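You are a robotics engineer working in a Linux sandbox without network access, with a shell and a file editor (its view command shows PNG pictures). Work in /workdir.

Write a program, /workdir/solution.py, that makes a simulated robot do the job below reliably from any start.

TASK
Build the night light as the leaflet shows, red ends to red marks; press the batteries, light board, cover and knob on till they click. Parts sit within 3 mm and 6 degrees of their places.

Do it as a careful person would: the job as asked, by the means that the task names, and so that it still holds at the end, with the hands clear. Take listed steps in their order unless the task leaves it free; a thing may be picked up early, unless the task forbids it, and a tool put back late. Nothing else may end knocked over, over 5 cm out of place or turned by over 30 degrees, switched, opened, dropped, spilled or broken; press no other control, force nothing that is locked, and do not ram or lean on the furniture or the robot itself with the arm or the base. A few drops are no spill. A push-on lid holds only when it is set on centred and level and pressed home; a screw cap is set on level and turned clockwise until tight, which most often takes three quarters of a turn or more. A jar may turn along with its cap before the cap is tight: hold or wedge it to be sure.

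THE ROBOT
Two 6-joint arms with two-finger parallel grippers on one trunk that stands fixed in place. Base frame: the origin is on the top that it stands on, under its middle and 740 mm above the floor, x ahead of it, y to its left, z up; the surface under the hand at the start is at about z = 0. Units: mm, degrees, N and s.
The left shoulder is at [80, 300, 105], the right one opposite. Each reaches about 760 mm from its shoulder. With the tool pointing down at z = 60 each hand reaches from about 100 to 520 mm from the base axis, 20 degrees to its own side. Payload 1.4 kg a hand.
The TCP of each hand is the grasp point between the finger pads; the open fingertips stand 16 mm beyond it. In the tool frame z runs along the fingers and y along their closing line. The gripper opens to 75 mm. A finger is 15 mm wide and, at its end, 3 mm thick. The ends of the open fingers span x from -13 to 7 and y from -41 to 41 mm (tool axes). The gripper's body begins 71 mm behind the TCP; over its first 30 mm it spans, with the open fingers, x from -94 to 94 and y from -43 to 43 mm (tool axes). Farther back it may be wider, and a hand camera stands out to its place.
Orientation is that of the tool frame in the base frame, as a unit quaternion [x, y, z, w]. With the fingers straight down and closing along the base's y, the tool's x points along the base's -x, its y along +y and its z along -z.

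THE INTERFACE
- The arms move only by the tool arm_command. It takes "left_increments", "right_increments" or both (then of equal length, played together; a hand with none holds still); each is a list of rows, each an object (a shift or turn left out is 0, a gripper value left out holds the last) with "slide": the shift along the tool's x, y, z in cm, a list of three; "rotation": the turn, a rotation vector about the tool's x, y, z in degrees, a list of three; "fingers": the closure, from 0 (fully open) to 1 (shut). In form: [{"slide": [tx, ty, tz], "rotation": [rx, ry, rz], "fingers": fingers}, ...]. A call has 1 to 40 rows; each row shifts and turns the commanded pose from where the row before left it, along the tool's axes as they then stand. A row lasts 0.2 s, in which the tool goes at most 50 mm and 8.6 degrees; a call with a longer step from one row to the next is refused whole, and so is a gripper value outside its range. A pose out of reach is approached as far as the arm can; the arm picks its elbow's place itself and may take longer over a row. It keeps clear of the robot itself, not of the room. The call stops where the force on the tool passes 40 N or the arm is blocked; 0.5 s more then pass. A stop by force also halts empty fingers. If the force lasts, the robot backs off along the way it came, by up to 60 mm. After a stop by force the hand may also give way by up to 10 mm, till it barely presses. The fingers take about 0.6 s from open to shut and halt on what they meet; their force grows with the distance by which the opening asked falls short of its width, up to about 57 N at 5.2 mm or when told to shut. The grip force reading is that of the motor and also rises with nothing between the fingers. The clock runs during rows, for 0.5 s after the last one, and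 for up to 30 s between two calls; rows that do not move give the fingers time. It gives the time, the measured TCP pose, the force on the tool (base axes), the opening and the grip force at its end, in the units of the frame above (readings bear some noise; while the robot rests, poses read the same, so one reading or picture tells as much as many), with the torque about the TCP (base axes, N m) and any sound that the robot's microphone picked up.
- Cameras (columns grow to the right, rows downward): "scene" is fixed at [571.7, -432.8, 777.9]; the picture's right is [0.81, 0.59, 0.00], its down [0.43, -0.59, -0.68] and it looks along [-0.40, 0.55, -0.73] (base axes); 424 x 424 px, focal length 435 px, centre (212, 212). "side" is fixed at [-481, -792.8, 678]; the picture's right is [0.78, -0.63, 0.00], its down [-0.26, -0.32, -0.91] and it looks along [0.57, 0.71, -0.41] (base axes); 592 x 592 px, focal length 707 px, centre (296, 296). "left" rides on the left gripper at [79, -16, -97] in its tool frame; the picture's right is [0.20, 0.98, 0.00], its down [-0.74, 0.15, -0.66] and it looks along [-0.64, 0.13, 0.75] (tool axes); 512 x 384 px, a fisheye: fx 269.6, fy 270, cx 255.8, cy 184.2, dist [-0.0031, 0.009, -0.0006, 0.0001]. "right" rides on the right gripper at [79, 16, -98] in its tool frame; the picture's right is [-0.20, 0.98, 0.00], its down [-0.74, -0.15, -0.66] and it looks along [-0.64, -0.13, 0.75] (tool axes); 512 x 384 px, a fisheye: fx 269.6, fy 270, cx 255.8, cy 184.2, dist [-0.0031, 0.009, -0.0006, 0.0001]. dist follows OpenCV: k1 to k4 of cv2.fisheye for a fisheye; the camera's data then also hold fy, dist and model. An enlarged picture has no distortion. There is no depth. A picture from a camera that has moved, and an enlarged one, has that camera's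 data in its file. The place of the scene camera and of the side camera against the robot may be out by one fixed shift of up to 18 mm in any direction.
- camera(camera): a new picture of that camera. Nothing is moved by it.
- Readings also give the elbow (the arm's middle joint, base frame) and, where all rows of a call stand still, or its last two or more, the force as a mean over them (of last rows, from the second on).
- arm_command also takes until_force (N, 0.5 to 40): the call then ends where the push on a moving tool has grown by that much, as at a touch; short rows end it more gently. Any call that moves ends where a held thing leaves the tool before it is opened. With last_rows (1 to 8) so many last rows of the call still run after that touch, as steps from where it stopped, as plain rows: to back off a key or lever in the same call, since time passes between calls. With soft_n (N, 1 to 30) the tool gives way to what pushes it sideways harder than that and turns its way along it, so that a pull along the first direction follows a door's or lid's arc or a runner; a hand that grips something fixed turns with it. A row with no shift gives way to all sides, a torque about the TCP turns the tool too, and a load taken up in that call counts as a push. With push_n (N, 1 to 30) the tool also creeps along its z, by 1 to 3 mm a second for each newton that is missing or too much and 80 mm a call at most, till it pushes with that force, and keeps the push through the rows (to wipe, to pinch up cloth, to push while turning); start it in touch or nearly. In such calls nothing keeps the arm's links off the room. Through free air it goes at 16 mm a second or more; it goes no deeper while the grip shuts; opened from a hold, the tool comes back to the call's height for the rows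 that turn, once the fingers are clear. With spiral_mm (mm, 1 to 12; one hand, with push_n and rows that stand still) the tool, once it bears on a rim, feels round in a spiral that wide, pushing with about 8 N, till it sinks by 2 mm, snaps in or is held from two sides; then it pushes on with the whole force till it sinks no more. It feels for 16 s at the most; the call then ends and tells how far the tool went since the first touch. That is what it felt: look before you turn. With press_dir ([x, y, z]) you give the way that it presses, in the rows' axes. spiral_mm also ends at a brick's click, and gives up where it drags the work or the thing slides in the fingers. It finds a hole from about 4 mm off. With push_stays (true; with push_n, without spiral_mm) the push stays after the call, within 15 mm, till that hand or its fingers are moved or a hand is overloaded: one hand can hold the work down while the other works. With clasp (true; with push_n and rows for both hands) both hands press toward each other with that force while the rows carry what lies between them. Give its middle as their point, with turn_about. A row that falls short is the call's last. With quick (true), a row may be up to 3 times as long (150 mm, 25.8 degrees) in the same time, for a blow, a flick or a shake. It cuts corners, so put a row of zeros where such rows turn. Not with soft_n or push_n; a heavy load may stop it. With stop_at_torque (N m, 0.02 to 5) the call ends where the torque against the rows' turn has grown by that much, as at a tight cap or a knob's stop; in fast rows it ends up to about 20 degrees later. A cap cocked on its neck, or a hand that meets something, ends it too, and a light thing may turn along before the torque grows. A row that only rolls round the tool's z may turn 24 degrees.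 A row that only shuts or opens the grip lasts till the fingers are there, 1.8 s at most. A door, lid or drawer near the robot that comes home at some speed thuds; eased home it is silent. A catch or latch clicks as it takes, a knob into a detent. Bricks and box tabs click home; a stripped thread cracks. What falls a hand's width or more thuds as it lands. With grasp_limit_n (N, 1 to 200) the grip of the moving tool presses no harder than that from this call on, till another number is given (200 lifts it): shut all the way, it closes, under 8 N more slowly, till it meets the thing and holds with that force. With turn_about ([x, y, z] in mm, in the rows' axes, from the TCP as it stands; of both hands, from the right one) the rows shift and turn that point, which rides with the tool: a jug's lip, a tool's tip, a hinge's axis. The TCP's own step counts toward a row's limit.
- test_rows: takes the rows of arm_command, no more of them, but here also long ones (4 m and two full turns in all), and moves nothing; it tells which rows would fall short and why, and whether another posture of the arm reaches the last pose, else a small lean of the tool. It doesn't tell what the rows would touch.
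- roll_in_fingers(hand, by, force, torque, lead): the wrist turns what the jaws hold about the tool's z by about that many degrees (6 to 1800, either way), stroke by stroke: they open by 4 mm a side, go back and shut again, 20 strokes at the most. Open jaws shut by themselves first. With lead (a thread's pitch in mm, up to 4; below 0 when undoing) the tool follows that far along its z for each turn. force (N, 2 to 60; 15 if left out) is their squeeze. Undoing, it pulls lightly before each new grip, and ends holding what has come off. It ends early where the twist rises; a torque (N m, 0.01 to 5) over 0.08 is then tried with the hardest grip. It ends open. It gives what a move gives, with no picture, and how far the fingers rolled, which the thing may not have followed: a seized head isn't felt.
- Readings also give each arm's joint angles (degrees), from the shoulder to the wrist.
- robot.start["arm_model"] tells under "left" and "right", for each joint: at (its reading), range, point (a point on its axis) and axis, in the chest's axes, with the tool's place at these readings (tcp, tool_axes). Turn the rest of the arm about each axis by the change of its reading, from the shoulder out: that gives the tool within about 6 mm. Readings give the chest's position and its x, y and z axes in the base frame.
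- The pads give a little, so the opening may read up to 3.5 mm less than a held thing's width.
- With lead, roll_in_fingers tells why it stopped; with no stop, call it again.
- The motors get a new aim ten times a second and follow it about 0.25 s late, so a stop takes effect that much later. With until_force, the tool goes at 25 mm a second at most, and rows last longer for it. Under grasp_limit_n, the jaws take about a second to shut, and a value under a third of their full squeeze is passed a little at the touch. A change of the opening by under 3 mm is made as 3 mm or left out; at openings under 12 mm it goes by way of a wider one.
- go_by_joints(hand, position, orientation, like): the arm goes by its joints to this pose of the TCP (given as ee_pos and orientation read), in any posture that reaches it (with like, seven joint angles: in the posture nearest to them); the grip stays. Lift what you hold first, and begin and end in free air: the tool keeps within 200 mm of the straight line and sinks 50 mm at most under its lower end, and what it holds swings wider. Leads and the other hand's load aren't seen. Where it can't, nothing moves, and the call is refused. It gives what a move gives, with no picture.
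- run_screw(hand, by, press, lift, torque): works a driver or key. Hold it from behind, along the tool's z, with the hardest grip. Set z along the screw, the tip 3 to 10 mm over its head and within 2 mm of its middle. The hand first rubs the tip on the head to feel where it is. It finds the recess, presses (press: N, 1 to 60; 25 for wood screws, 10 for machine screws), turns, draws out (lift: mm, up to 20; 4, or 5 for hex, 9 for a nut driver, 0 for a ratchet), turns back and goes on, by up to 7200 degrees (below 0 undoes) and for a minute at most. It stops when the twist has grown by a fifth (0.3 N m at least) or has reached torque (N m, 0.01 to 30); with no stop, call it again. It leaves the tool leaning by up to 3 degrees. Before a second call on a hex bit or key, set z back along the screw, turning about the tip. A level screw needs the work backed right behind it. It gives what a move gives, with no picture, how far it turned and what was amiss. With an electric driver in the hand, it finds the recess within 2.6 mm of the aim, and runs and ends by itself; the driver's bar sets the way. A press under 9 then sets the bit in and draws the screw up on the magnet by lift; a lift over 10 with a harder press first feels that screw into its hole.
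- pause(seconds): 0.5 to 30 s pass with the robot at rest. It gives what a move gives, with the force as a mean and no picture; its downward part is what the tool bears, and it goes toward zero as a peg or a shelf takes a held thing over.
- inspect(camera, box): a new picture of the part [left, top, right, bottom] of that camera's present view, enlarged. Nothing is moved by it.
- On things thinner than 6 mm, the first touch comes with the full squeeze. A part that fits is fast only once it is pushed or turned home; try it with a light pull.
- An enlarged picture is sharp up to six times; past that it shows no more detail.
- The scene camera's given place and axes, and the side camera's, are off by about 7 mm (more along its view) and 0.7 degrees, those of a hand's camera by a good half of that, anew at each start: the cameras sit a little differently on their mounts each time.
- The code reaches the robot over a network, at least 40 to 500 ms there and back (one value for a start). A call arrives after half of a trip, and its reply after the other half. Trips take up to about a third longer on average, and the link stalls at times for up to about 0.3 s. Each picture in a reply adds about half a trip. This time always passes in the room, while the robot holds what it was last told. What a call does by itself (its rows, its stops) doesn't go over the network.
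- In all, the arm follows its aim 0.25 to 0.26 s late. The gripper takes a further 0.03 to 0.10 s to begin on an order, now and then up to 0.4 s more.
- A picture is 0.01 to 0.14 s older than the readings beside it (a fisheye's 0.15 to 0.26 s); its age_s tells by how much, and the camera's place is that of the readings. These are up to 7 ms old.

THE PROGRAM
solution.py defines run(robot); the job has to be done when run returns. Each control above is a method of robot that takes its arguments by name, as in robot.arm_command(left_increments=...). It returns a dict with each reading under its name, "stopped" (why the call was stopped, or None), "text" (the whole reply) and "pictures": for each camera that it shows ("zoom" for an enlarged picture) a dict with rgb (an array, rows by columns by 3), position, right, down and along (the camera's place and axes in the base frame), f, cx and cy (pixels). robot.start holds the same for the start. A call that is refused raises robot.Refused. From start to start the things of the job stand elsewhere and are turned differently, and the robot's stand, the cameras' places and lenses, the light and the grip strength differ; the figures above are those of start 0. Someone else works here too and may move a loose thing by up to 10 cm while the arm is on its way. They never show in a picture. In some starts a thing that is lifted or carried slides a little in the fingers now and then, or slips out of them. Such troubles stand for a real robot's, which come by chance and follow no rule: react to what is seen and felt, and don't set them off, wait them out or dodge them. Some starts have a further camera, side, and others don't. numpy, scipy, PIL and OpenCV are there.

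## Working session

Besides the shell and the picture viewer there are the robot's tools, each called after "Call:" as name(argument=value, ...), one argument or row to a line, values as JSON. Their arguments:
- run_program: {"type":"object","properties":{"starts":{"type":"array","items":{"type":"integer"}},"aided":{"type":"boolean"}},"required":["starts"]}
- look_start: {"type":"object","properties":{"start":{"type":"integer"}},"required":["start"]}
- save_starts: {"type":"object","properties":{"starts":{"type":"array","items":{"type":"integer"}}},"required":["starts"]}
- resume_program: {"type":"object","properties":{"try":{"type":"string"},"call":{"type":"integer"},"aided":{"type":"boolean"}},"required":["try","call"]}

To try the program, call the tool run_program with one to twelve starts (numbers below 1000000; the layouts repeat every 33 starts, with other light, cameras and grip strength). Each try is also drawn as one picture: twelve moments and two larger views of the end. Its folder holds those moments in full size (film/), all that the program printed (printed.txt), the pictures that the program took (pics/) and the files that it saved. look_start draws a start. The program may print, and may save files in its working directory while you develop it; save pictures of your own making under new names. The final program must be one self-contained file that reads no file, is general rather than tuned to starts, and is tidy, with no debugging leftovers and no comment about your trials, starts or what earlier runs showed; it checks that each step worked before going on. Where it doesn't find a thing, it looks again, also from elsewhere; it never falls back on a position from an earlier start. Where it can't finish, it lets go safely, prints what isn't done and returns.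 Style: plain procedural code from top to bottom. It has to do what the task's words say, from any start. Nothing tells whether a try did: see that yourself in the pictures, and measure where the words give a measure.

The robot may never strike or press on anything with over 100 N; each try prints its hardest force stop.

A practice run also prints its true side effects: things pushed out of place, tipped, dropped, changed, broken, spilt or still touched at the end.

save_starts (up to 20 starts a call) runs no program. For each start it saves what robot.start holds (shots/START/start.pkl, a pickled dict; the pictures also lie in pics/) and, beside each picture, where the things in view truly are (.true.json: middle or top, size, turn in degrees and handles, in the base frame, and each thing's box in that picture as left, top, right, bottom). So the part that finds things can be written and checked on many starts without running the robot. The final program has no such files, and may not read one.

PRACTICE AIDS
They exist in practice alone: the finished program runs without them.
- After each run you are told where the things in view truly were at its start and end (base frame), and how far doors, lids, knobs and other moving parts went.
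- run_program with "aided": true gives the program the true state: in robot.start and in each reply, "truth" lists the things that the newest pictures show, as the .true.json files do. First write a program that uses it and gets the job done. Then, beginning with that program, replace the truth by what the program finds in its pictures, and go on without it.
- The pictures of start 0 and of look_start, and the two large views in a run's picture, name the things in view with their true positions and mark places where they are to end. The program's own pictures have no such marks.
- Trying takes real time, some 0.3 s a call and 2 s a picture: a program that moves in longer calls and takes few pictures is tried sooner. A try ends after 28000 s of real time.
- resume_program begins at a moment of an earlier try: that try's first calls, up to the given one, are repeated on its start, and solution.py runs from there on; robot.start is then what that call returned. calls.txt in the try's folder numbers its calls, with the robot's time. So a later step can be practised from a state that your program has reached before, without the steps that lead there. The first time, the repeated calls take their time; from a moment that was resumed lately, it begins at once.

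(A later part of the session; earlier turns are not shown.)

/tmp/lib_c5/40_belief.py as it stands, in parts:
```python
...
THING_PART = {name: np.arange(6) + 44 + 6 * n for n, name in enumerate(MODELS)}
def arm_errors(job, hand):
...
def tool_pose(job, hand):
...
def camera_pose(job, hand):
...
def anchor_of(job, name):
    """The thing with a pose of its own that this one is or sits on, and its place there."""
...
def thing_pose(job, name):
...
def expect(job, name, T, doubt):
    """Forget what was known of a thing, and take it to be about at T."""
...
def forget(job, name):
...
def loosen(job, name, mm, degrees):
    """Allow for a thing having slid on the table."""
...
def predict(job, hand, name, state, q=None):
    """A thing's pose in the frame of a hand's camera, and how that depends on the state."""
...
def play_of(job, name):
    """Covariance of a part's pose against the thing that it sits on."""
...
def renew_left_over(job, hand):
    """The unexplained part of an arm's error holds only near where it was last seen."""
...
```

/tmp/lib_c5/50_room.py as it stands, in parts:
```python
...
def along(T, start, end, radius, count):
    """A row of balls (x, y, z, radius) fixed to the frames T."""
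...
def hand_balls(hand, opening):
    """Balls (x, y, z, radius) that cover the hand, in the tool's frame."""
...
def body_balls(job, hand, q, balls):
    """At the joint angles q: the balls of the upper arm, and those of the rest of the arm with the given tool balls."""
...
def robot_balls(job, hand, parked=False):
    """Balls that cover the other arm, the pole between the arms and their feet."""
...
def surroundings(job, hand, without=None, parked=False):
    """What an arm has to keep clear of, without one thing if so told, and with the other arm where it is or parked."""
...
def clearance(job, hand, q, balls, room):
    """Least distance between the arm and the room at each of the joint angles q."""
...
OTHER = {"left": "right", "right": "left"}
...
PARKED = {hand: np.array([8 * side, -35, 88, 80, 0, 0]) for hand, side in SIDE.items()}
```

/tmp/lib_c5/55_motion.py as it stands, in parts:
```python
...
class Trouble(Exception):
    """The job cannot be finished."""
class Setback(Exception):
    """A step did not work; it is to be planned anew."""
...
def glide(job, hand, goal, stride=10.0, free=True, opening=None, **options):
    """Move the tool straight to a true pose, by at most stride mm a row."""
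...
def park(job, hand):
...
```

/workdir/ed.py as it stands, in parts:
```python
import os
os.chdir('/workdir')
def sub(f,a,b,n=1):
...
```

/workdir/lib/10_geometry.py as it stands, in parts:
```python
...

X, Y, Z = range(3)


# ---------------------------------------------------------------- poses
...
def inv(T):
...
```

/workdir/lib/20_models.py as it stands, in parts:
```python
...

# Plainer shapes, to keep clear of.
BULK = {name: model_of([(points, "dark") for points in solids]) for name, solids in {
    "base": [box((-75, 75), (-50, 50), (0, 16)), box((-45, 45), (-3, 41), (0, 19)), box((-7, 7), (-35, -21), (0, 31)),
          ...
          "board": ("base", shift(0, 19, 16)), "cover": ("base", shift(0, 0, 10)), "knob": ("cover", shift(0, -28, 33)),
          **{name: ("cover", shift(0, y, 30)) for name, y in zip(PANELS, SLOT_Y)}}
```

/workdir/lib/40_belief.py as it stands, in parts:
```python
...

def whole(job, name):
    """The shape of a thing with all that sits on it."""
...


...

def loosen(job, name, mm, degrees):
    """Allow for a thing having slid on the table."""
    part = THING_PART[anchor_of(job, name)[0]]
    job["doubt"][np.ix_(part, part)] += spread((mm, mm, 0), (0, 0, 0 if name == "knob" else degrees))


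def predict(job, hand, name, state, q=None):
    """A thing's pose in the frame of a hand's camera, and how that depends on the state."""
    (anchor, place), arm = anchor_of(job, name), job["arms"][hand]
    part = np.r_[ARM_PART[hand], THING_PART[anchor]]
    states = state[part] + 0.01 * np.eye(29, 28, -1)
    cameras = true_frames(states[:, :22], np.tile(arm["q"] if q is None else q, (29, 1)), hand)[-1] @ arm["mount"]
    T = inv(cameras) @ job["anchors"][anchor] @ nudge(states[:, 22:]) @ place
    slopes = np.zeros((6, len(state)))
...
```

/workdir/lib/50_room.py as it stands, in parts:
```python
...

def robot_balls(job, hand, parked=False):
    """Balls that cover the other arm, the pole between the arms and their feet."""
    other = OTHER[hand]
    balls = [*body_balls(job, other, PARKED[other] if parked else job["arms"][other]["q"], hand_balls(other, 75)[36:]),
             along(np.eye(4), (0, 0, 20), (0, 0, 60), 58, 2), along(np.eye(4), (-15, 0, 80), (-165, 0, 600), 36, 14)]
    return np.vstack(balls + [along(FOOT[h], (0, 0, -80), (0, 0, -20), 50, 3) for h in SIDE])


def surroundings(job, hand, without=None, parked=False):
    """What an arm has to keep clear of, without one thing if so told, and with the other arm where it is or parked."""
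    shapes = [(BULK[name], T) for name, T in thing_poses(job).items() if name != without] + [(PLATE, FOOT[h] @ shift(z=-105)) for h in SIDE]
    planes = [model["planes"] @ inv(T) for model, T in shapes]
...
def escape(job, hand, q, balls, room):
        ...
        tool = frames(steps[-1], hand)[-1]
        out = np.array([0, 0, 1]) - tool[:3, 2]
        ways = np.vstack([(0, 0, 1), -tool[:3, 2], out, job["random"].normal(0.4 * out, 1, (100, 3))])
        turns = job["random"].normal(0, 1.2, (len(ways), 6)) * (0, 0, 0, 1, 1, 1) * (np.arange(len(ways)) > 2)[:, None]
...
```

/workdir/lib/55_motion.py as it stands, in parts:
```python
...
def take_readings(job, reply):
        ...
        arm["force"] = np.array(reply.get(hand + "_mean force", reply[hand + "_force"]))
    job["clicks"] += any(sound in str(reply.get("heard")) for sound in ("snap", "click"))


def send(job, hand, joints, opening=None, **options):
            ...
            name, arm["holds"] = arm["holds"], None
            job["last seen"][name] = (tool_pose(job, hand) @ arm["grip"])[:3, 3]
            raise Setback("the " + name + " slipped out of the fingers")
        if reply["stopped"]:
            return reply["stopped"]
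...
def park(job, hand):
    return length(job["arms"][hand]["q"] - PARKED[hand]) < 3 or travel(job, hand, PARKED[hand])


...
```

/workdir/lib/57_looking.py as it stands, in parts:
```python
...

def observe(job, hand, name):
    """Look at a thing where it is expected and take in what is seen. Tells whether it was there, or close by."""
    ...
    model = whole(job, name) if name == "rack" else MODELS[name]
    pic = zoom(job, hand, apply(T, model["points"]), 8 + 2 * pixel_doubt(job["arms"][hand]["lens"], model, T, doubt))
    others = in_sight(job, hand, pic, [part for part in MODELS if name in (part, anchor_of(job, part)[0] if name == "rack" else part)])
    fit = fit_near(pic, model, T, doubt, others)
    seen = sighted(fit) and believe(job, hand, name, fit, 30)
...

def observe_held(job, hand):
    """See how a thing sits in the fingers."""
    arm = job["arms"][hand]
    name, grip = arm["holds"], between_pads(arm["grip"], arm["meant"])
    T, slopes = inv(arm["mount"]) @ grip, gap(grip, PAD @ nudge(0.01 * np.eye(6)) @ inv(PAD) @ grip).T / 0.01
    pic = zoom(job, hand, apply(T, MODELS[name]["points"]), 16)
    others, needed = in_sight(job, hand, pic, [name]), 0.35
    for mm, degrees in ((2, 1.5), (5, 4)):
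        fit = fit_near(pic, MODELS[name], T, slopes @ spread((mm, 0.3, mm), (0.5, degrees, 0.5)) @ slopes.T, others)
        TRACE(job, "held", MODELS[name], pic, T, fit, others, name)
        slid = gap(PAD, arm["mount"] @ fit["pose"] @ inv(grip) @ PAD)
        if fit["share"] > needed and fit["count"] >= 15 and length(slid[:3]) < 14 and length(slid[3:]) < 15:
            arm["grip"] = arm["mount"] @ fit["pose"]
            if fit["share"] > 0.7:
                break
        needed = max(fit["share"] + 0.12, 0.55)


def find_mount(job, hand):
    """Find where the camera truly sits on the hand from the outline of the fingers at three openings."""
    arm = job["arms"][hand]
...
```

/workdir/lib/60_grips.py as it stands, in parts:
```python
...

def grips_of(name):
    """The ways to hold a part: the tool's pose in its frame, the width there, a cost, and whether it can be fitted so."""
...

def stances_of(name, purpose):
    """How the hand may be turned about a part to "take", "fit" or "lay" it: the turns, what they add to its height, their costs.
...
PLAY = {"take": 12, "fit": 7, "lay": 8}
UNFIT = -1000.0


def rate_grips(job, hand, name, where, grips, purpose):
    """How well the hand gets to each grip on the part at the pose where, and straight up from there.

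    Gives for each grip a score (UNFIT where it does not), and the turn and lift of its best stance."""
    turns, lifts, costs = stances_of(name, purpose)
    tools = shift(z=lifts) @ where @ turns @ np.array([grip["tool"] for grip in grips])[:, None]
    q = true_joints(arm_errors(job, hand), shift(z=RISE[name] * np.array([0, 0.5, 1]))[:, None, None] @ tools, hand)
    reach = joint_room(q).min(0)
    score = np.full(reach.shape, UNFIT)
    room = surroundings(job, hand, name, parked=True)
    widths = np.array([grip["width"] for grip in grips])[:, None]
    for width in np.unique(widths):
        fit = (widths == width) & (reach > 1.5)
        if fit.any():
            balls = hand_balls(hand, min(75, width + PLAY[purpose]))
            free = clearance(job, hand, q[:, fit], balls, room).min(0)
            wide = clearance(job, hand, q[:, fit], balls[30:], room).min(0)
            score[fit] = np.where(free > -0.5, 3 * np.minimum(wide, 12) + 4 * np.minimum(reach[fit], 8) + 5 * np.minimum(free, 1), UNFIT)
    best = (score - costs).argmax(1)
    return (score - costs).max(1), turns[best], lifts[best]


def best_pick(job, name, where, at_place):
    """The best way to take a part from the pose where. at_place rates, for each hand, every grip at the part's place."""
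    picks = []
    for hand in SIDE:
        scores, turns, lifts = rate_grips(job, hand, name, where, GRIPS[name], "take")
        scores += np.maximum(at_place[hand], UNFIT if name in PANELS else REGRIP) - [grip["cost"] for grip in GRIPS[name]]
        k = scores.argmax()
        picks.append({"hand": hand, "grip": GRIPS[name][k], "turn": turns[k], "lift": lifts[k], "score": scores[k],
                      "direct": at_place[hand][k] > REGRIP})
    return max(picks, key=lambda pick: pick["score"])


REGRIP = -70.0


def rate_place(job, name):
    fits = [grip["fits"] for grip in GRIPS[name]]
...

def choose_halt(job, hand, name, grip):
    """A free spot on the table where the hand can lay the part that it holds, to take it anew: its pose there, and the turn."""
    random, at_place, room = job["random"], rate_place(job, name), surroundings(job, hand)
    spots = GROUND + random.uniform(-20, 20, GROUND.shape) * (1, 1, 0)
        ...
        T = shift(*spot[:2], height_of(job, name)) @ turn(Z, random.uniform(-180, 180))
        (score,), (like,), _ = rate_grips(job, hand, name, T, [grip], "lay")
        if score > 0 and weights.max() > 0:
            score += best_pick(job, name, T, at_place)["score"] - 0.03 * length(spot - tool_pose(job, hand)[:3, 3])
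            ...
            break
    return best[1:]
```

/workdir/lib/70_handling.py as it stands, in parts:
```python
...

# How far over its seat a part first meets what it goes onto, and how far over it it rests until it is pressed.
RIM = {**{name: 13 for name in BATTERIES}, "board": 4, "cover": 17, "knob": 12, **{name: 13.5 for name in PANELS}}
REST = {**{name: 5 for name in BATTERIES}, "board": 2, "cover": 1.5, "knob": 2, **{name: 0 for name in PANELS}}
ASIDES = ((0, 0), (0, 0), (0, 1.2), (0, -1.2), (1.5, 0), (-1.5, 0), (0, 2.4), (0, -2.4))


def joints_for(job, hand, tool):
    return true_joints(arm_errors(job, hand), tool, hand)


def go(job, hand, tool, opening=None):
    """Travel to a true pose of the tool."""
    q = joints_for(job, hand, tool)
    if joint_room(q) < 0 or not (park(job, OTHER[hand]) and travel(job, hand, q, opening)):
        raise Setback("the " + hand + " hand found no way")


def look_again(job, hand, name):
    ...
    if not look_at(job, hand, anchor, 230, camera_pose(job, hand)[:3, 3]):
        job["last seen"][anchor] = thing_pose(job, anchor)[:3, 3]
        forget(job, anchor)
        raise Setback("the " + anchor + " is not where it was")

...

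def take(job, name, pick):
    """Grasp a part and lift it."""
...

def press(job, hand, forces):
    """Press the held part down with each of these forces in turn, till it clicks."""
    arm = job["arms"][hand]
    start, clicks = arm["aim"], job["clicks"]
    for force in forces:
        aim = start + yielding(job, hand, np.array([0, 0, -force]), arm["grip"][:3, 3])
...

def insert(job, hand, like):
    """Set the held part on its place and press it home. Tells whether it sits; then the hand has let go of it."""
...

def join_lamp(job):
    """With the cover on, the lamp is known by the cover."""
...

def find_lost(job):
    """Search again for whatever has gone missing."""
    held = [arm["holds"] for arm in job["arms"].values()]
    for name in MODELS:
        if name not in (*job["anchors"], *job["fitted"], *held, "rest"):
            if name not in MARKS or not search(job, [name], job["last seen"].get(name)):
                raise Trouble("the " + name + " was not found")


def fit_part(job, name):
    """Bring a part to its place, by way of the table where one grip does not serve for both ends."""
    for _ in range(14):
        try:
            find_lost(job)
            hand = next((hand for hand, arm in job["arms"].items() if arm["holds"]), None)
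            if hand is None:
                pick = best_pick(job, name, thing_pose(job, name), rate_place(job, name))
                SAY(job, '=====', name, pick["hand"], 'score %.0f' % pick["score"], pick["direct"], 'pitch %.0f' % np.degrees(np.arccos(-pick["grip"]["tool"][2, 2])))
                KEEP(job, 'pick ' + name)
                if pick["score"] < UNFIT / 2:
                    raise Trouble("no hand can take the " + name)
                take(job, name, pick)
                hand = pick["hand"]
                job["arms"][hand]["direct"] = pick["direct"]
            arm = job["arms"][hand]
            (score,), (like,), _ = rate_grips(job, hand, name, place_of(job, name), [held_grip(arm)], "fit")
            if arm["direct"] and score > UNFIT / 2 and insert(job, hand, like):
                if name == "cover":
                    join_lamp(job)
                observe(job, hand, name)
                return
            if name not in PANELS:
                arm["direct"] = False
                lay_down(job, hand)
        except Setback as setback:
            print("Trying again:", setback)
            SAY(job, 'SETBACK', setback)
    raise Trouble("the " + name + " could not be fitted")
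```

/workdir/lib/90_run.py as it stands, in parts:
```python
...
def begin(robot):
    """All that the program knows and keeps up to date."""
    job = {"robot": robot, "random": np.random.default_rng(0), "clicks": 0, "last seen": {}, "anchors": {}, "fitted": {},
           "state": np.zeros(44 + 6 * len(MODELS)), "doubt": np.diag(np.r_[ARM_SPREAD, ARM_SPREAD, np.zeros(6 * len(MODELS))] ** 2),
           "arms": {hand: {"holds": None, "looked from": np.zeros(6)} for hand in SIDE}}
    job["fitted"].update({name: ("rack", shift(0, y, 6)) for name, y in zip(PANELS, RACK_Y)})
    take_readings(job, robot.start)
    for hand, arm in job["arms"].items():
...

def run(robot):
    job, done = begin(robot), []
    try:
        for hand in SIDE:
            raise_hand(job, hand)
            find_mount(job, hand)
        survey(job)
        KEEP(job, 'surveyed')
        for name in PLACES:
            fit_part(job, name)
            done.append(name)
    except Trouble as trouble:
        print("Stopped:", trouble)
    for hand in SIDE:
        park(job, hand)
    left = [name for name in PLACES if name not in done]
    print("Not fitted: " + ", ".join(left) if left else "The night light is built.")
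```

```bash
cd /workdir && cat > /tmp/e2.py <<'EOF'
import sys; sys.path.insert(0, '/workdir')
from ed import *

sub('10', '''X, Y, Z = range(3)
''', '''X, Y, Z = range(3)
UP = np.array([0.0, 0.0, 1.0])
''')
sub('20', '''
# Plainer shapes, to keep clear of.''', '''PLAIN_COVER = model_of(SOLIDS["cover"][:-len(SLOT_Y)])

# Plainer shapes, to keep clear of.''')
sub('20', '''for name, y in zip(PANELS, SLOT_Y)}}
''', '''for name, y in zip(PANELS, SLOT_Y)}}
RACKED = {name: ("rack", shift(0, y, 6)) for name, y in zip(PANELS, RACK_Y)}
''')

# ---- belief
cut('40', 'def loosen', 'def predict', '''def loosen(job, name, mm, degrees):
    """Allow for a thing having slid on the table."""
    anchor = anchor_of(job, name)[0]
    part, axes = THING_PART[anchor], np.kron(np.eye(2), thing_pose(job, anchor)[:3, :3])
    job["doubt"][np.ix_(part, part)] += axes.T @ spread((mm, mm, 0), (0, 0, 0 if name == "knob" else degrees)) @ axes


def holds_out(job, hand):
    """Whether both hands are at work on a part that this one holds."""
    return job["arms"][hand]["holds"] in job["anchors"]


''')
sub('40', '''def whole(job, name):''', '''def lose(job, name):
    """A thing is not where it was expected; it is to be sought from there."""
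    job["last seen"][name] = thing_pose(job, name)[:3, 3]
    forget(job, name)


def whole(job, name):''')

# ---- room
cut('50', 'def robot_balls', 'def surroundings', '''def robot_balls(job, hand, parked=False):
    """Balls that cover the other arm, the pole between the arms and their feet."""
    other = OTHER[hand]
    q, balls = job["arms"][other]["q"], hand_balls(other, job["arms"][other]["opening"])
    if not holds_out(job, other):
        q, balls = PARKED[other] if parked else q, hand_balls(other, 75)[36:]
    pole = [along(np.eye(4), (0, 0, 20), (0, 0, 60), 58, 2), along(np.eye(4), (-15, 0, 80), (-165, 0, 600), 36, 14)]
    return np.vstack([*body_balls(job, other, q, balls), *pole] + [along(FOOT[h], (0, 0, -80), (0, 0, -20), 50, 3) for h in SIDE])


''')
sub('50', "out = np.array([0, 0, 1]) - tool[:3, 2]", "out = UP - tool[:3, 2]")
sub('50', "ways = np.vstack([(0, 0, 1), -tool", "ways = np.vstack([UP, -tool")

# ---- motion
sub('55', '''    job["clicks"] += any(sound in str(reply.get("heard")) for sound in ("snap", "click"))
''', '''    heard = str(reply.get("heard"))
    job["clicks"] += ("snap" in heard or "click" in heard) - ("pop" in heard)
''')
sub('55', '''            job["last seen"][name] = (tool_pose(job, hand) @ arm["grip"])[:3, 3]
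''', '''            job["last seen"][name] = (tool_pose(job, hand) @ arm["grip"])[:3, 3]
            forget(job, name)
''')
sub('55', '''    return length(job["arms"][hand]["q"] - PARKED[hand]) < 3 or travel(job, hand, PARKED[hand])
''', '''    return holds_out(job, hand) or length(job["arms"][hand]["q"] - PARKED[hand]) < 3 or travel(job, hand, PARKED[hand])
''')

# ---- looking
cut('57', 'def observe(job', '    pic = zoom(job, hand, apply(T, model', '''def shape_of(job, name):
    """What a thing is told by, and the names of all that this takes in. Panels throw shadows that look like the cover's slots."""
    if name == "rack":
        return whole(job, name), [part for part in MODELS if anchor_of(job, part)[0] == name]
    shaded = name == "cover" and any(anchor_of(job, panel)[0] == name for panel in PANELS)
    return PLAIN_COVER if shaded else MODELS[name], [name]


def observe(job, hand, name):
    """Look at a thing where it is expected and take in what is seen. Tells whether it was there, or close by."""
    renew_left_over(job, hand)
    T, slopes = predict(job, hand, name, job["state"])
    doubt = slopes @ job["doubt"] @ slopes.T + play_of(job, name)
    model, parts = shape_of(job, name)
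''')
sub('57', '''    others = in_sight(job, hand, pic, [part for part in MODELS if name in (part, anchor_of(job, part)[0] if name == "rack" else part)])
''', '''    others = in_sight(job, hand, pic, parts)
''')
cut('57', 'def observe_held', 'def find_mount', '''def observe_held(job, hand):
    """See how a thing sits in the fingers. A panel shows edge-on, so its plane is taken from the pads."""
    arm = job["arms"][hand]
    name, grip = arm["holds"], between_pads(arm["grip"], arm["meant"])
    T, slopes = inv(arm["mount"]) @ grip, gap(grip, PAD @ nudge(0.01 * np.eye(6)) @ inv(PAD) @ grip).T / 0.01
    pic = zoom(job, hand, apply(T, MODELS[name]["points"]), 16)
    others, give, needed = in_sight(job, hand, pic, [name]), 0.1 if name in PANELS else 0.4, 0.5
    for mm, degrees in ((1.5, 1), (4, 2.5)):
        doubt = slopes @ spread((mm, give, mm), (1.5 * give, degrees, 1.5 * give)) @ slopes.T
        fit = fit_near(pic, MODELS[name], T, doubt, others)
        TRACE(job, "held", MODELS[name], pic, T, fit, others, name)
        seen = arm["mount"] @ fit["pose"]
        if fit["share"] > needed and fit["count"] >= 15 and length(gap(grip, seen)[:3]) < 14:
            arm["grip"] = between_pads(seen, arm["meant"]) if name in PANELS else seen
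            if fit["share"] > 0.65:
                break
        needed = max(fit["share"] + 0.12, 0.55)


''')

# ---- grips
cut('60', 'def grips_of', 'def stances_of', '''def grips_from(side, spots, pitches, steepest=35):
    """Grips on the side of a part that is up in the frame side: the tool's pose in the part's frame, the way out from there,
    the width, a cost, and whether the part can be fitted so."""
    return [{"tool": side @ grip_pose(x, y, tip, heading, pitch), "out": side[:3, 2], "width": width,
             "cost": cost + 0.4 * abs(pitch) + 0.01 * pitch ** 2, "fits": fits and abs(pitch) <= steepest}
            for x, y, tip, heading, width, cost, fits in spots for pitch in pitches]


def panel_grips(name):
    """A panel is fitted by its top. One that has fallen may be taken by a side or the foot, or, lying flat, by its tab's ends."""
    tips = {"wave": ((0, 32), (30, 32)), "hill": ((35, 55),), "mountain": ((0, 78), (36, 76)),
            "sun": ((0, 105), (20, 96), (28, 96), (50, 66))}[name]
    spots = [(x, 0, tip, 0, 4.0, abs(x) * 0.3, True) for offset, tip in tips for x in sorted({offset, -offset})]
    grips, coarse = grips_from(np.eye(4), spots, np.arange(-75, 76, 5.0), 75), np.arange(-60, 61, 15.0)
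    for way in (-1, 1):
        spots = [(-way * z, 0, 40, 0, 4.0, -15, False) for z in (25, panel_top(name, 60) - 12)]
        grips += grips_from(turn(Y, 90 * way), spots, coarse)
    grips += grips_from(turn(Y, 180), [(x, 0, tip, 0, 4.0, 0, False) for x, tip in ((0, -20), (-48, -34), (48, -34))], coarse)
    spots = [(0, 3.5, tip, heading, 60.0, 30 + 5 * tip, False) for tip in (-1, -2.5, -4) for heading in (90, -90)]
    return grips + grips_from(turn(X, 90), spots, np.arange(-20, 21, 10.0))


def grips_of(name):
    if name in PANELS:
        return panel_grips(name)
    if name in BATTERIES:
        spots = [(x, 0, -5.3, heading, 14.2, abs(x) * 2, x == 0) for x in (0, -12, 12) for heading in (0, 180)]
        spots += [(0, 0, -5.3, heading, 50.0, 30, False) for heading in (90, -90)]
    elif name == "board":
        spots = [(x, 0, 6.5, heading, 36.0, abs(x), abs(x) < 15) for x in (0, -10, 10, -30, 30) for heading in (0, 180)]
    elif name == "cover":
        spots = [(x, 19, 33.5, heading, 49.4, abs(x), abs(x) < 15) for x in (0, -12, 12, -25, 25) for heading in (0, 180)]
    else:
        spots = [(0, 0, 4.0, 0, 21.8, 0, True)]
    return grips_from(np.eye(4), spots, np.arange(-60, 36, 5.0))


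''')
cut('60', 'UNFIT = -1000.0', 'def rate_place', '''UNFIT = -1000.0
REGRIP = {name: -250.0 if name in PANELS else -70.0 for name in PLACES}


def rate_grips(job, hand, name, where, grips, purpose):
    """How well the hand gets to each grip on the part at the pose where, out of it, and straight up from there.

    Gives for each grip a score (UNFIT where it does not), and the turn, the lift and the way out of its best stance."""
    turns, lifts, costs = stances_of(name, purpose)
    tools = shift(z=lifts) @ where @ turns @ np.array([grip["tool"] for grip in grips])[:, None]
    ups = outs = np.broadcast_to(UP, tools.shape[:2] + (3,))
    if name in PANELS and purpose == "take":
        outs = np.einsum("sij,gj->gsi", (where @ turns)[:, :3, :3], [grip["out"] for grip in grips])
    ways = RISE[name] * np.array([0 * ups, 0.5 * outs, outs, ups])
    q = true_joints(arm_errors(job, hand), shift(*np.moveaxis(ways, -1, 0)) @ tools, hand)
    reach = joint_room(q).min(0)
    score = np.full(reach.shape, UNFIT)
    room = surroundings(job, hand, name, parked=True)
    widths = np.array([grip["width"] for grip in grips])[:, None]
    for width in np.unique(widths):
        fit = (widths == width) & (reach > 1.5)
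        if fit.any():
            balls = hand_balls(hand, min(75, width + PLAY[purpose]))
            free, wide = (clearance(job, hand, q[:, fit], some, room).min(0) for some in (balls, balls[30:]))
            merit = 3 * np.minimum(wide, 12) + 4 * np.minimum(reach[fit], 8) + 5 * np.minimum(free, 1)
            score[fit] = np.where(free > -0.5, merit, UNFIT)
    best = (score - costs).argmax(1)
    return (score - costs).max(1), turns[best], lifts[best], outs[np.arange(len(grips)), best]


def rate_held(job, hand, where, purpose):
    """How well the hand brings the part that it holds to the pose where, and how the part is then turned."""
    arm = job["arms"][hand]
    scores, turns, *_ = rate_grips(job, hand, arm["holds"], where, [{"tool": inv(arm["grip"]), "width": arm["width"]}], purpose)
    return scores[0], turns[0]


def best_pick(job, name, where, at_place):
    """The best way to take a part from the pose where. at_place rates, for each hand that may, every grip at the part's place."""
    picks = []
    for hand, later in at_place.items():
        scores, turns, lifts, outs = rate_grips(job, hand, name, where, GRIPS[name], "take")
        scores += np.maximum(later, REGRIP[name]) - [grip["cost"] for grip in GRIPS[name]]
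        k = scores.argmax()
        picks.append({"hand": hand, "grip": GRIPS[name][k], "turn": turns[k], "lift": lifts[k], "out": outs[k],
                      "score": scores[k], "direct": later[k] > REGRIP[name]})
    return max(picks, key=lambda pick: pick["score"])


''')
sub('60', '''def choose_halt(job, hand, name, grip):
    """A free spot on the table where the hand can lay the part that it holds, to take it anew: its pose there, and the turn."""
''', '''def choose_halt(job, hand):
    """A free spot on the table where the hand can lay the part that it holds, to take it anew: its pose there, and the turn."""
    name = job["arms"][hand]["holds"]
''')
sub('60', '''        (score,), (like,), _ = rate_grips(job, hand, name, T, [grip], "lay")
''', '''        score, like = rate_held(job, hand, T, "lay")
''')
sub('60', '''    return best[1:]
''', '''    return best[1:]


def choose_meeting(job, giver):
    """Joint angles at which a hand can hold out its panel in mid-air, and how the other hand then takes it."""
    arm, random, taker = job["arms"][giver], job["random"], OTHER[giver]
    name, count = arm["holds"], 4000
    at_place = {taker: rate_place(job, name)[taker]}
    poses = shift(*random.uniform((150, -120, 160), (450, 120, 360), (count, 3)).T)
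    poses[:, :3, :3] = Rotation.from_quat(random.normal(0, 1, (count, 4))).as_matrix()
    q = true_joints(arm_errors(job, giver), poses @ inv(arm["grip"]), giver)
    poses, q = poses[joint_room(q) > 8], q[joint_room(q) > 8]
    clear = clearance(job, giver, q, arm_balls(job, giver), surroundings(job, giver, parked=True)) > 40
    best = None, {"score": UNFIT / 2}
    for T, joints in zip(poses[clear][:40], q[clear]):
        meeting = {**job, "anchors": {**job["anchors"], name: T}, "arms": {**job["arms"], giver: {**arm, "q": joints}}}
        best = max(best, (joints, best_pick(meeting, name, T, at_place)), key=lambda plan: plan[1]["score"])
    return best
''')

# ---- handling
cut('70', '# How far over its seat', 'def joints_for', '''# How far over its seat a part first meets what it goes onto, and how far over it it rests until it is pressed.
RIM = {**{name: 13 for name in BATTERIES}, "board": 4, "cover": 17, "knob": 12, **{name: 13.5 for name in PANELS}}
REST = {**{name: 5 for name in BATTERIES}, "board": 2, "cover": 1.5, "knob": 2, **{name: 0 for name in PANELS}}
ASIDES = ((0, 0), (0, 0), (0, 1.3), (0, -1.3), (1.5, 0.7), (-1.5, -0.7))


def ways_in(name):
    """The ways by which a part can come down, best first: lists of poses against its place.

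    Of a panel's tab one corner goes in first and is drawn to the slot's end, so that the other cannot miss."""
    if name not in PANELS:
        return [shift(z=(RIM[name] + 2.5, REST[name] - 3))]
    x, tilt = np.array([(-5, -5, 7, 6, 0), (6, 6, 6, 2, 0)])
    return [shift(way * x, 0, (21, 11.5, 11.5, 6.5, -3)) @ turn(Y, way * tilt) for way in (1, -1)] + [shift(z=(16.5, 6.5, -3))]


''')
sub('70', '''        job["last seen"][anchor] = thing_pose(job, anchor)[:3, 3]
        forget(job, anchor)
''', '''        lose(job, anchor)
''')
cut('70', 'def take(job', 'def press(', '''def grasp(job, name, pick):
    """Bring the fingers round a part and shut them on it."""
    hand, grip, anchor = pick["hand"], pick["grip"], anchor_of(job, name)[0]
    arm, opening = job["arms"][hand], min(75, grip["width"] + PLAY["take"] + 2)

    def tool_at(out):
        return shift(*out * pick["out"] + pick["lift"] * UP) @ thing_pose(job, name) @ pick["turn"] @ grip["tool"]

    if unsure(job, hand, anchor, tool_at(0)):
        park(job, OTHER[hand])
        look_again(job, hand, anchor)
    approach(job, hand, anchor, lambda: tool_at(RISE[name]), opening)
    if joint_room(joints_for(job, hand, tool_at(0))) < 0:
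        raise Setback("the " + name + " is out of this hand's reach")
    glide(job, hand, tool_at(0), 6)
    settle(job, hand, tool_at(0), 1.2, tries=3)
    if length(gap(tool_pose(job, hand), tool_at(0))[:3]) < 4:
        set_fingers(job, hand, 0)
    SAY(job, 'closed', name, arm["opening"], gap(tool_pose(job, hand), tool_at(0)))
    if not max(grip["width"] - 4, 2) < arm["opening"] < grip["width"] + 2:
        set_fingers(job, hand, opening)
        glide(job, hand, tool_at(RISE[name]), 6)
        lose(job, name)
        raise Setback("the fingers missed the " + name)
    arm.update(holds=name, width=grip["width"], meant=inv(grip["tool"]), fits=grip["fits"], direct=pick["direct"])
    arm["grip"] = between_pads(inv(tool_pose(job, hand)) @ thing_pose(job, name) @ pick["turn"], arm["meant"])


def take(job, name):
    """Grasp a part where it lies and lift it."""
    pick = best_pick(job, name, thing_pose(job, name), rate_place(job, name))
    SAY(job, '=====', name, pick["hand"], 'score %.0f' % pick["score"], pick["direct"], 'out', pick["grip"]["out"], 'pitch %.0f' % np.degrees(np.arccos(-pick["grip"]["tool"][:3, 2] @ pick["grip"]["out"])))
    KEEP(job, 'pick ' + name)
    if pick["score"] < UNFIT / 2:
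        raise Trouble("no hand can take the " + name)
    grasp(job, name, pick)
    forget(job, name)
    glide(job, pick["hand"], shift(z=RISE[name]) @ tool_pose(job, pick["hand"]), 6)
    observe_held(job, pick["hand"])


def release(job, hand, way=UP):
    """Take the load off the part, open the fingers and draw them away."""
    arm = job["arms"][hand]
    glide(job, hand, tool_pose(job, hand), 2, free=False)
    away = shift(*np.outer(way, np.arange(0, RISE[arm["holds"]] + 11, 5.0))) @ tool_pose(job, hand)
    arm["holds"] = None
    set_fingers(job, hand, min(75, max(13, arm["width"] + 8)))
    glide(job, hand, away[max(np.flatnonzero(joint_room(joints_for(job, hand, away)) > 0), default=-3)], 8)


def lay_down(job, hand):
    """Lay the held part on the table, where it can be taken in a better way."""
    arm = job["arms"][hand]
    name, (T, like) = arm["holds"], choose_halt(job, hand)
    if T is None:
        raise Setback("there is no spot to lay down the " + name)
    SAY(job, 'halt', name, T[:3, 3])
    go(job, hand, shift(z=RISE[name]) @ T @ like @ inv(arm["grip"]))
    observe_held(job, hand)
    glide(job, hand, shift(z=6) @ T @ like @ inv(arm["grip"]), 6)
    glide(job, hand, shift(z=-3) @ T @ like @ inv(arm["grip"]), 2, free=False)
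    release(job, hand)
    expect(job, name, T, lying_doubt(name, 3, 4))
    observe(job, hand, name)


def hand_over(job, giver):
    """Pass the held panel to the other hand."""
    arm, taker = job["arms"][giver], OTHER[giver]
    name, (joints, pick) = arm["holds"], choose_meeting(job, giver)
    if joints is None or not (park(job, taker) and travel(job, giver, joints)):
        raise Setback("the hands found no place to meet")
    SAY(job, '===== handover', name, taker, 'score %.0f' % pick["score"], pick["direct"], 'out', pick["grip"]["out"])
    observe_held(job, giver)
    expect(job, name, tool_pose(job, giver) @ arm["grip"], spread(5, 2))
    try:
        grasp(job, name, pick)
        release(job, giver, -tool_pose(job, giver)[:3, 2])
    finally:
        if arm["holds"] or job["arms"][taker]["holds"]:
            expect(job, name, tool_pose(job, giver if arm["holds"] else taker) @ job["arms"][giver if arm["holds"] else taker]["grip"], spread(5, 2))
            park(job, taker if arm["holds"] else giver)
        forget(job, name)
    observe_held(job, taker)


''')
cut('70', 'def insert(', 'def join_lamp', '''def lower(job, hand, seat, way):
    """Lower the held part along a way to its seat, a pose, and press it home. Tells whether it sits there."""
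    arm, clicks = job["arms"][hand], job["clicks"]
    name = arm["holds"]

    def height():
        return (inv(seat) @ tool_pose(job, hand) @ arm["grip"])[2, 3]

    for step in way:
        glide(job, hand, seat @ step @ inv(arm["grip"]), 2, free=False)
        SAY(job, 'down', name, gap(seat, tool_pose(job, hand) @ arm["grip"]), arm["force"])
        if height() > step[2, 3] + 3.5:
            break
    if name in PANELS and height() < 7:
        return True
    if name not in PANELS and height() < REST[name] + 3 and job["clicks"] <= clicks:
        press(job, hand)
    if job["clicks"] <= clicks:
        low = tool_pose(job, hand)
        glide(job, hand, shift(z=max(RIM[name] + 4 - height(), 4)) @ low, 3, free=False)
        if job["clicks"] > clicks:
            glide(job, hand, low, 2, free=False)
    return job["clicks"] > clicks


def insert(job, hand, holder, place):
    """Bring the held part to a place on the holder. Tells whether it sits there; then the hand has let go of it."""
    arm = job["arms"][hand]
    name, (score, like) = arm["holds"], rate_held(job, hand, thing_pose(job, holder) @ place, "fit")
    if score < UNFIT / 2:
        return False

    def tool_at(offset):
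        return thing_pose(job, holder) @ place @ offset @ like @ inv(arm["grip"])

    def merit(way):
        q = joints_for(job, hand, tool_at(way))
        free = clearance(job, hand, q, hand_balls(hand, arm["opening"])[30:], surroundings(job, hand))
        return min(joint_room(q).min(), free.min(), 8) + 2 * (len(way) > 3) * (joint_room(q).min() > 0)

    hover = shift(z=RISE[name])
    if unsure(job, hand, holder, tool_at(hover)):
        park(job, OTHER[hand])
        look_again(job, hand, holder)
    if name == "cover":
        look_past_cover(job, hand, tool_at(hover))
        go(job, hand, tool_at(hover))
    else:
        approach(job, hand, holder, lambda: tool_at(hover))
    for aside in ASIDES:
        observe_held(job, hand)
        way = shift(*aside) @ max(ways_in(name), key=merit)
        if joint_room(joints_for(job, hand, tool_at(way))).min() < -1:
            break
        glide(job, hand, tool_at(way[0]), 5)
        if name != "cover":
            observe(job, hand, holder)
        settle(job, hand, tool_at(way[0]), 0.6, arm["grip"][:3, 3])
        SAY(job, 'try', name, holder, aside, len(way))
        if lower(job, hand, thing_pose(job, holder) @ place, way[1:] @ like):
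            release(job, hand)
            job["fitted"][name] = holder, place @ like if name in PANELS else place
            loosen(job, holder, 0.5, 0.4)
            return True
        loosen(job, holder, 0.7, 0.5)
    glide(job, hand, shift(z=RISE[name] - RIM[name]) @ tool_pose(job, hand), 5)
    return False


def regrip(job, hand):
    """Get out of a grip that does not serve: by way of the table, the rack or the other hand."""
    arm = job["arms"][hand]
    name, arm["direct"] = arm["holds"], False
    if name not in PANELS:
        lay_down(job, hand)
        return
    worthwhile = arm["fits"] and best_pick(job, name, thing_pose(job, "rack") @ RACKED[name][1], rate_place(job, name))["direct"]
    if not (worthwhile and insert(job, hand, *RACKED[name])):
        hand_over(job, hand)


def let_go(job, hand):
    """Put down what the hand holds: in the rack or on a free spot, else on whatever is right below."""
    arm = job["arms"][hand]
    try:
        if arm["holds"] not in PANELS:
            lay_down(job, hand)
        elif arm["fits"]:
            insert(job, hand, *RACKED[arm["holds"]])
    except (Setback, KeyError):
        pass
    if arm["holds"]:
        lowest = apply(tool_pose(job, hand) @ arm["grip"], MODELS[arm["holds"]]["points"])[:, 2].min()
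        glide(job, hand, shift(z=-lowest) @ tool_pose(job, hand), 4, free=False, until_force=8)
        release(job, hand)


''')
sub('70', '''def press(job, hand, forces):
    """Press the held part down with each of these forces in turn, till it clicks."""''', '''def press(job, hand):
    """Press the held part down harder and harder, till it clicks."""''')
sub('70', "for force in forces:", "for force in range(6, 37, 5):")
cut('70', 'def find_lost', None, '''def find_lost(job):
    """Search again for whatever has gone missing."""
    held = [arm["holds"] for arm in job["arms"].values()]
    for name in MODELS:
        if name not in (*job["anchors"], *job["fitted"], *held, "rest") and not search(job, [name], job["last seen"].get(name)):
            raise Trouble("the " + name + " was not found")


def confirm(job, hand, name):
    """See that a part is at its place, if need be from elsewhere."""
    if not (observe(job, hand, name) or any(look_at(job, hand, name, 230, camera_pose(job, hand)[:3, 3]) for _ in range(3))):
        lose(job, name)
        raise Setback("the " + name + " is not seen at its place")


def fit_part(job, name):
    """Bring a part to its place, with a change of grip where one does not serve for both ends."""
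    for _ in range(24):
        try:
            find_lost(job)
            hand = next((hand for hand, arm in job["arms"].items() if arm["holds"]), None)
            if hand is None:
                take(job, name)
            elif job["arms"][hand]["direct"] and insert(job, hand, *PLACES[name]):
                if name == "cover":
                    join_lamp(job)
                confirm(job, hand, name)
                return
            else:
                regrip(job, hand)
        except (Setback, job["robot"].Refused) as setback:
            print("Trying again:", setback)
            SAY(job, 'SETBACK', setback)
    raise Trouble("the " + name + " could not be fitted")


''')
sub('90', '''"anchors": {}, "fitted": {},''', '''"anchors": {}, "fitted": dict(RACKED),''')
sub('90', '''    job["fitted"].update({name: ("rack", shift(0, y, 6)) for name, y in zip(PANELS, RACK_Y)})
''', '')
cut('90', '''


def run(robot):''', None, '''
def run(robot):
    job, done = begin(robot), []
    try:
        for hand in SIDE:
            raise_hand(job, hand)
            if not find_mount(job, hand) and park(job, hand):
                find_mount(job, hand)
        survey(job)
        KEEP(job, 'surveyed')
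        for name in PLACES:
            fit_part(job, name)
            done.append(name)
    except (Trouble, robot.Refused) as trouble:
        print("Stopped:", trouble)
    for hand, arm in job["arms"].items():
        try:
            if arm["holds"]:
                let_go(job, hand)
            park(job, hand)
        except (Setback, robot.Refused) as setback:
            print("While clearing up:", setback)
    left = [name for name in PLACES if name not in done]
    print("Not fitted: " + ", ".join(left) if left else "The night light is built.")
''')
EOF
python3 /tmp/e2.py && grep -h "" runs/01[56]_*/said.txt | grep -A0 "UNSEEN" | awk '{print $5,$6}' | sed 's/ share//' | sort | uniq -c; python3 - <<'EOF'
import pickle
L=pickle.load(open('/workdir/runs/014_start31/log.pkl','rb'))
t=[e[2].get('truth') for e in L['log'] if e[2].get('truth')]
print(len(t), t[0][:3] if t else None)
EOF
grep -l truth shots/31/* 2>/dev/null | head -2; python3 -c "
import json,glob
for f in glob.glob('/workdir/shots/31/pics/*.true.json'):
    for t in json.load(open(f))['things']:
        if t['name'] in ('battery','sun panel'): print(t)
" | head -3
```

```text
     47  
     12 cover
      1 hill
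     13 knob
      2 mountain
      5 second battery
     19 sun
0 None
{'name': 'sun panel', 'centre': [301.0, -44.0, 70.0], 'size': [120.0, 4.0, 128.0], 'yaw': -106.0, 'tilt': 1, 'foot_top_z': [6.0, 134.0], 'box': [310, 334, 352, 421]}
{'name': 'battery', 'centre': [544.0, 563.0, 7.0], 'size': [50.0, 14.0, 14.0], 'yaw': -45.0, 'tilt': 0, 'foot_top_z': [0.0, 14.0], 'box': [219, 297, 241, 304]}
{'name': 'battery', 'centre': [295.0, 583.0, 10.0], 'size': [50.0, 14.0, 14.0], 'yaw': 58.0, 'tilt': 6, 'foot_top_z': [0.0, 20.0], 'box': [125, 311, 134, 321]}
```

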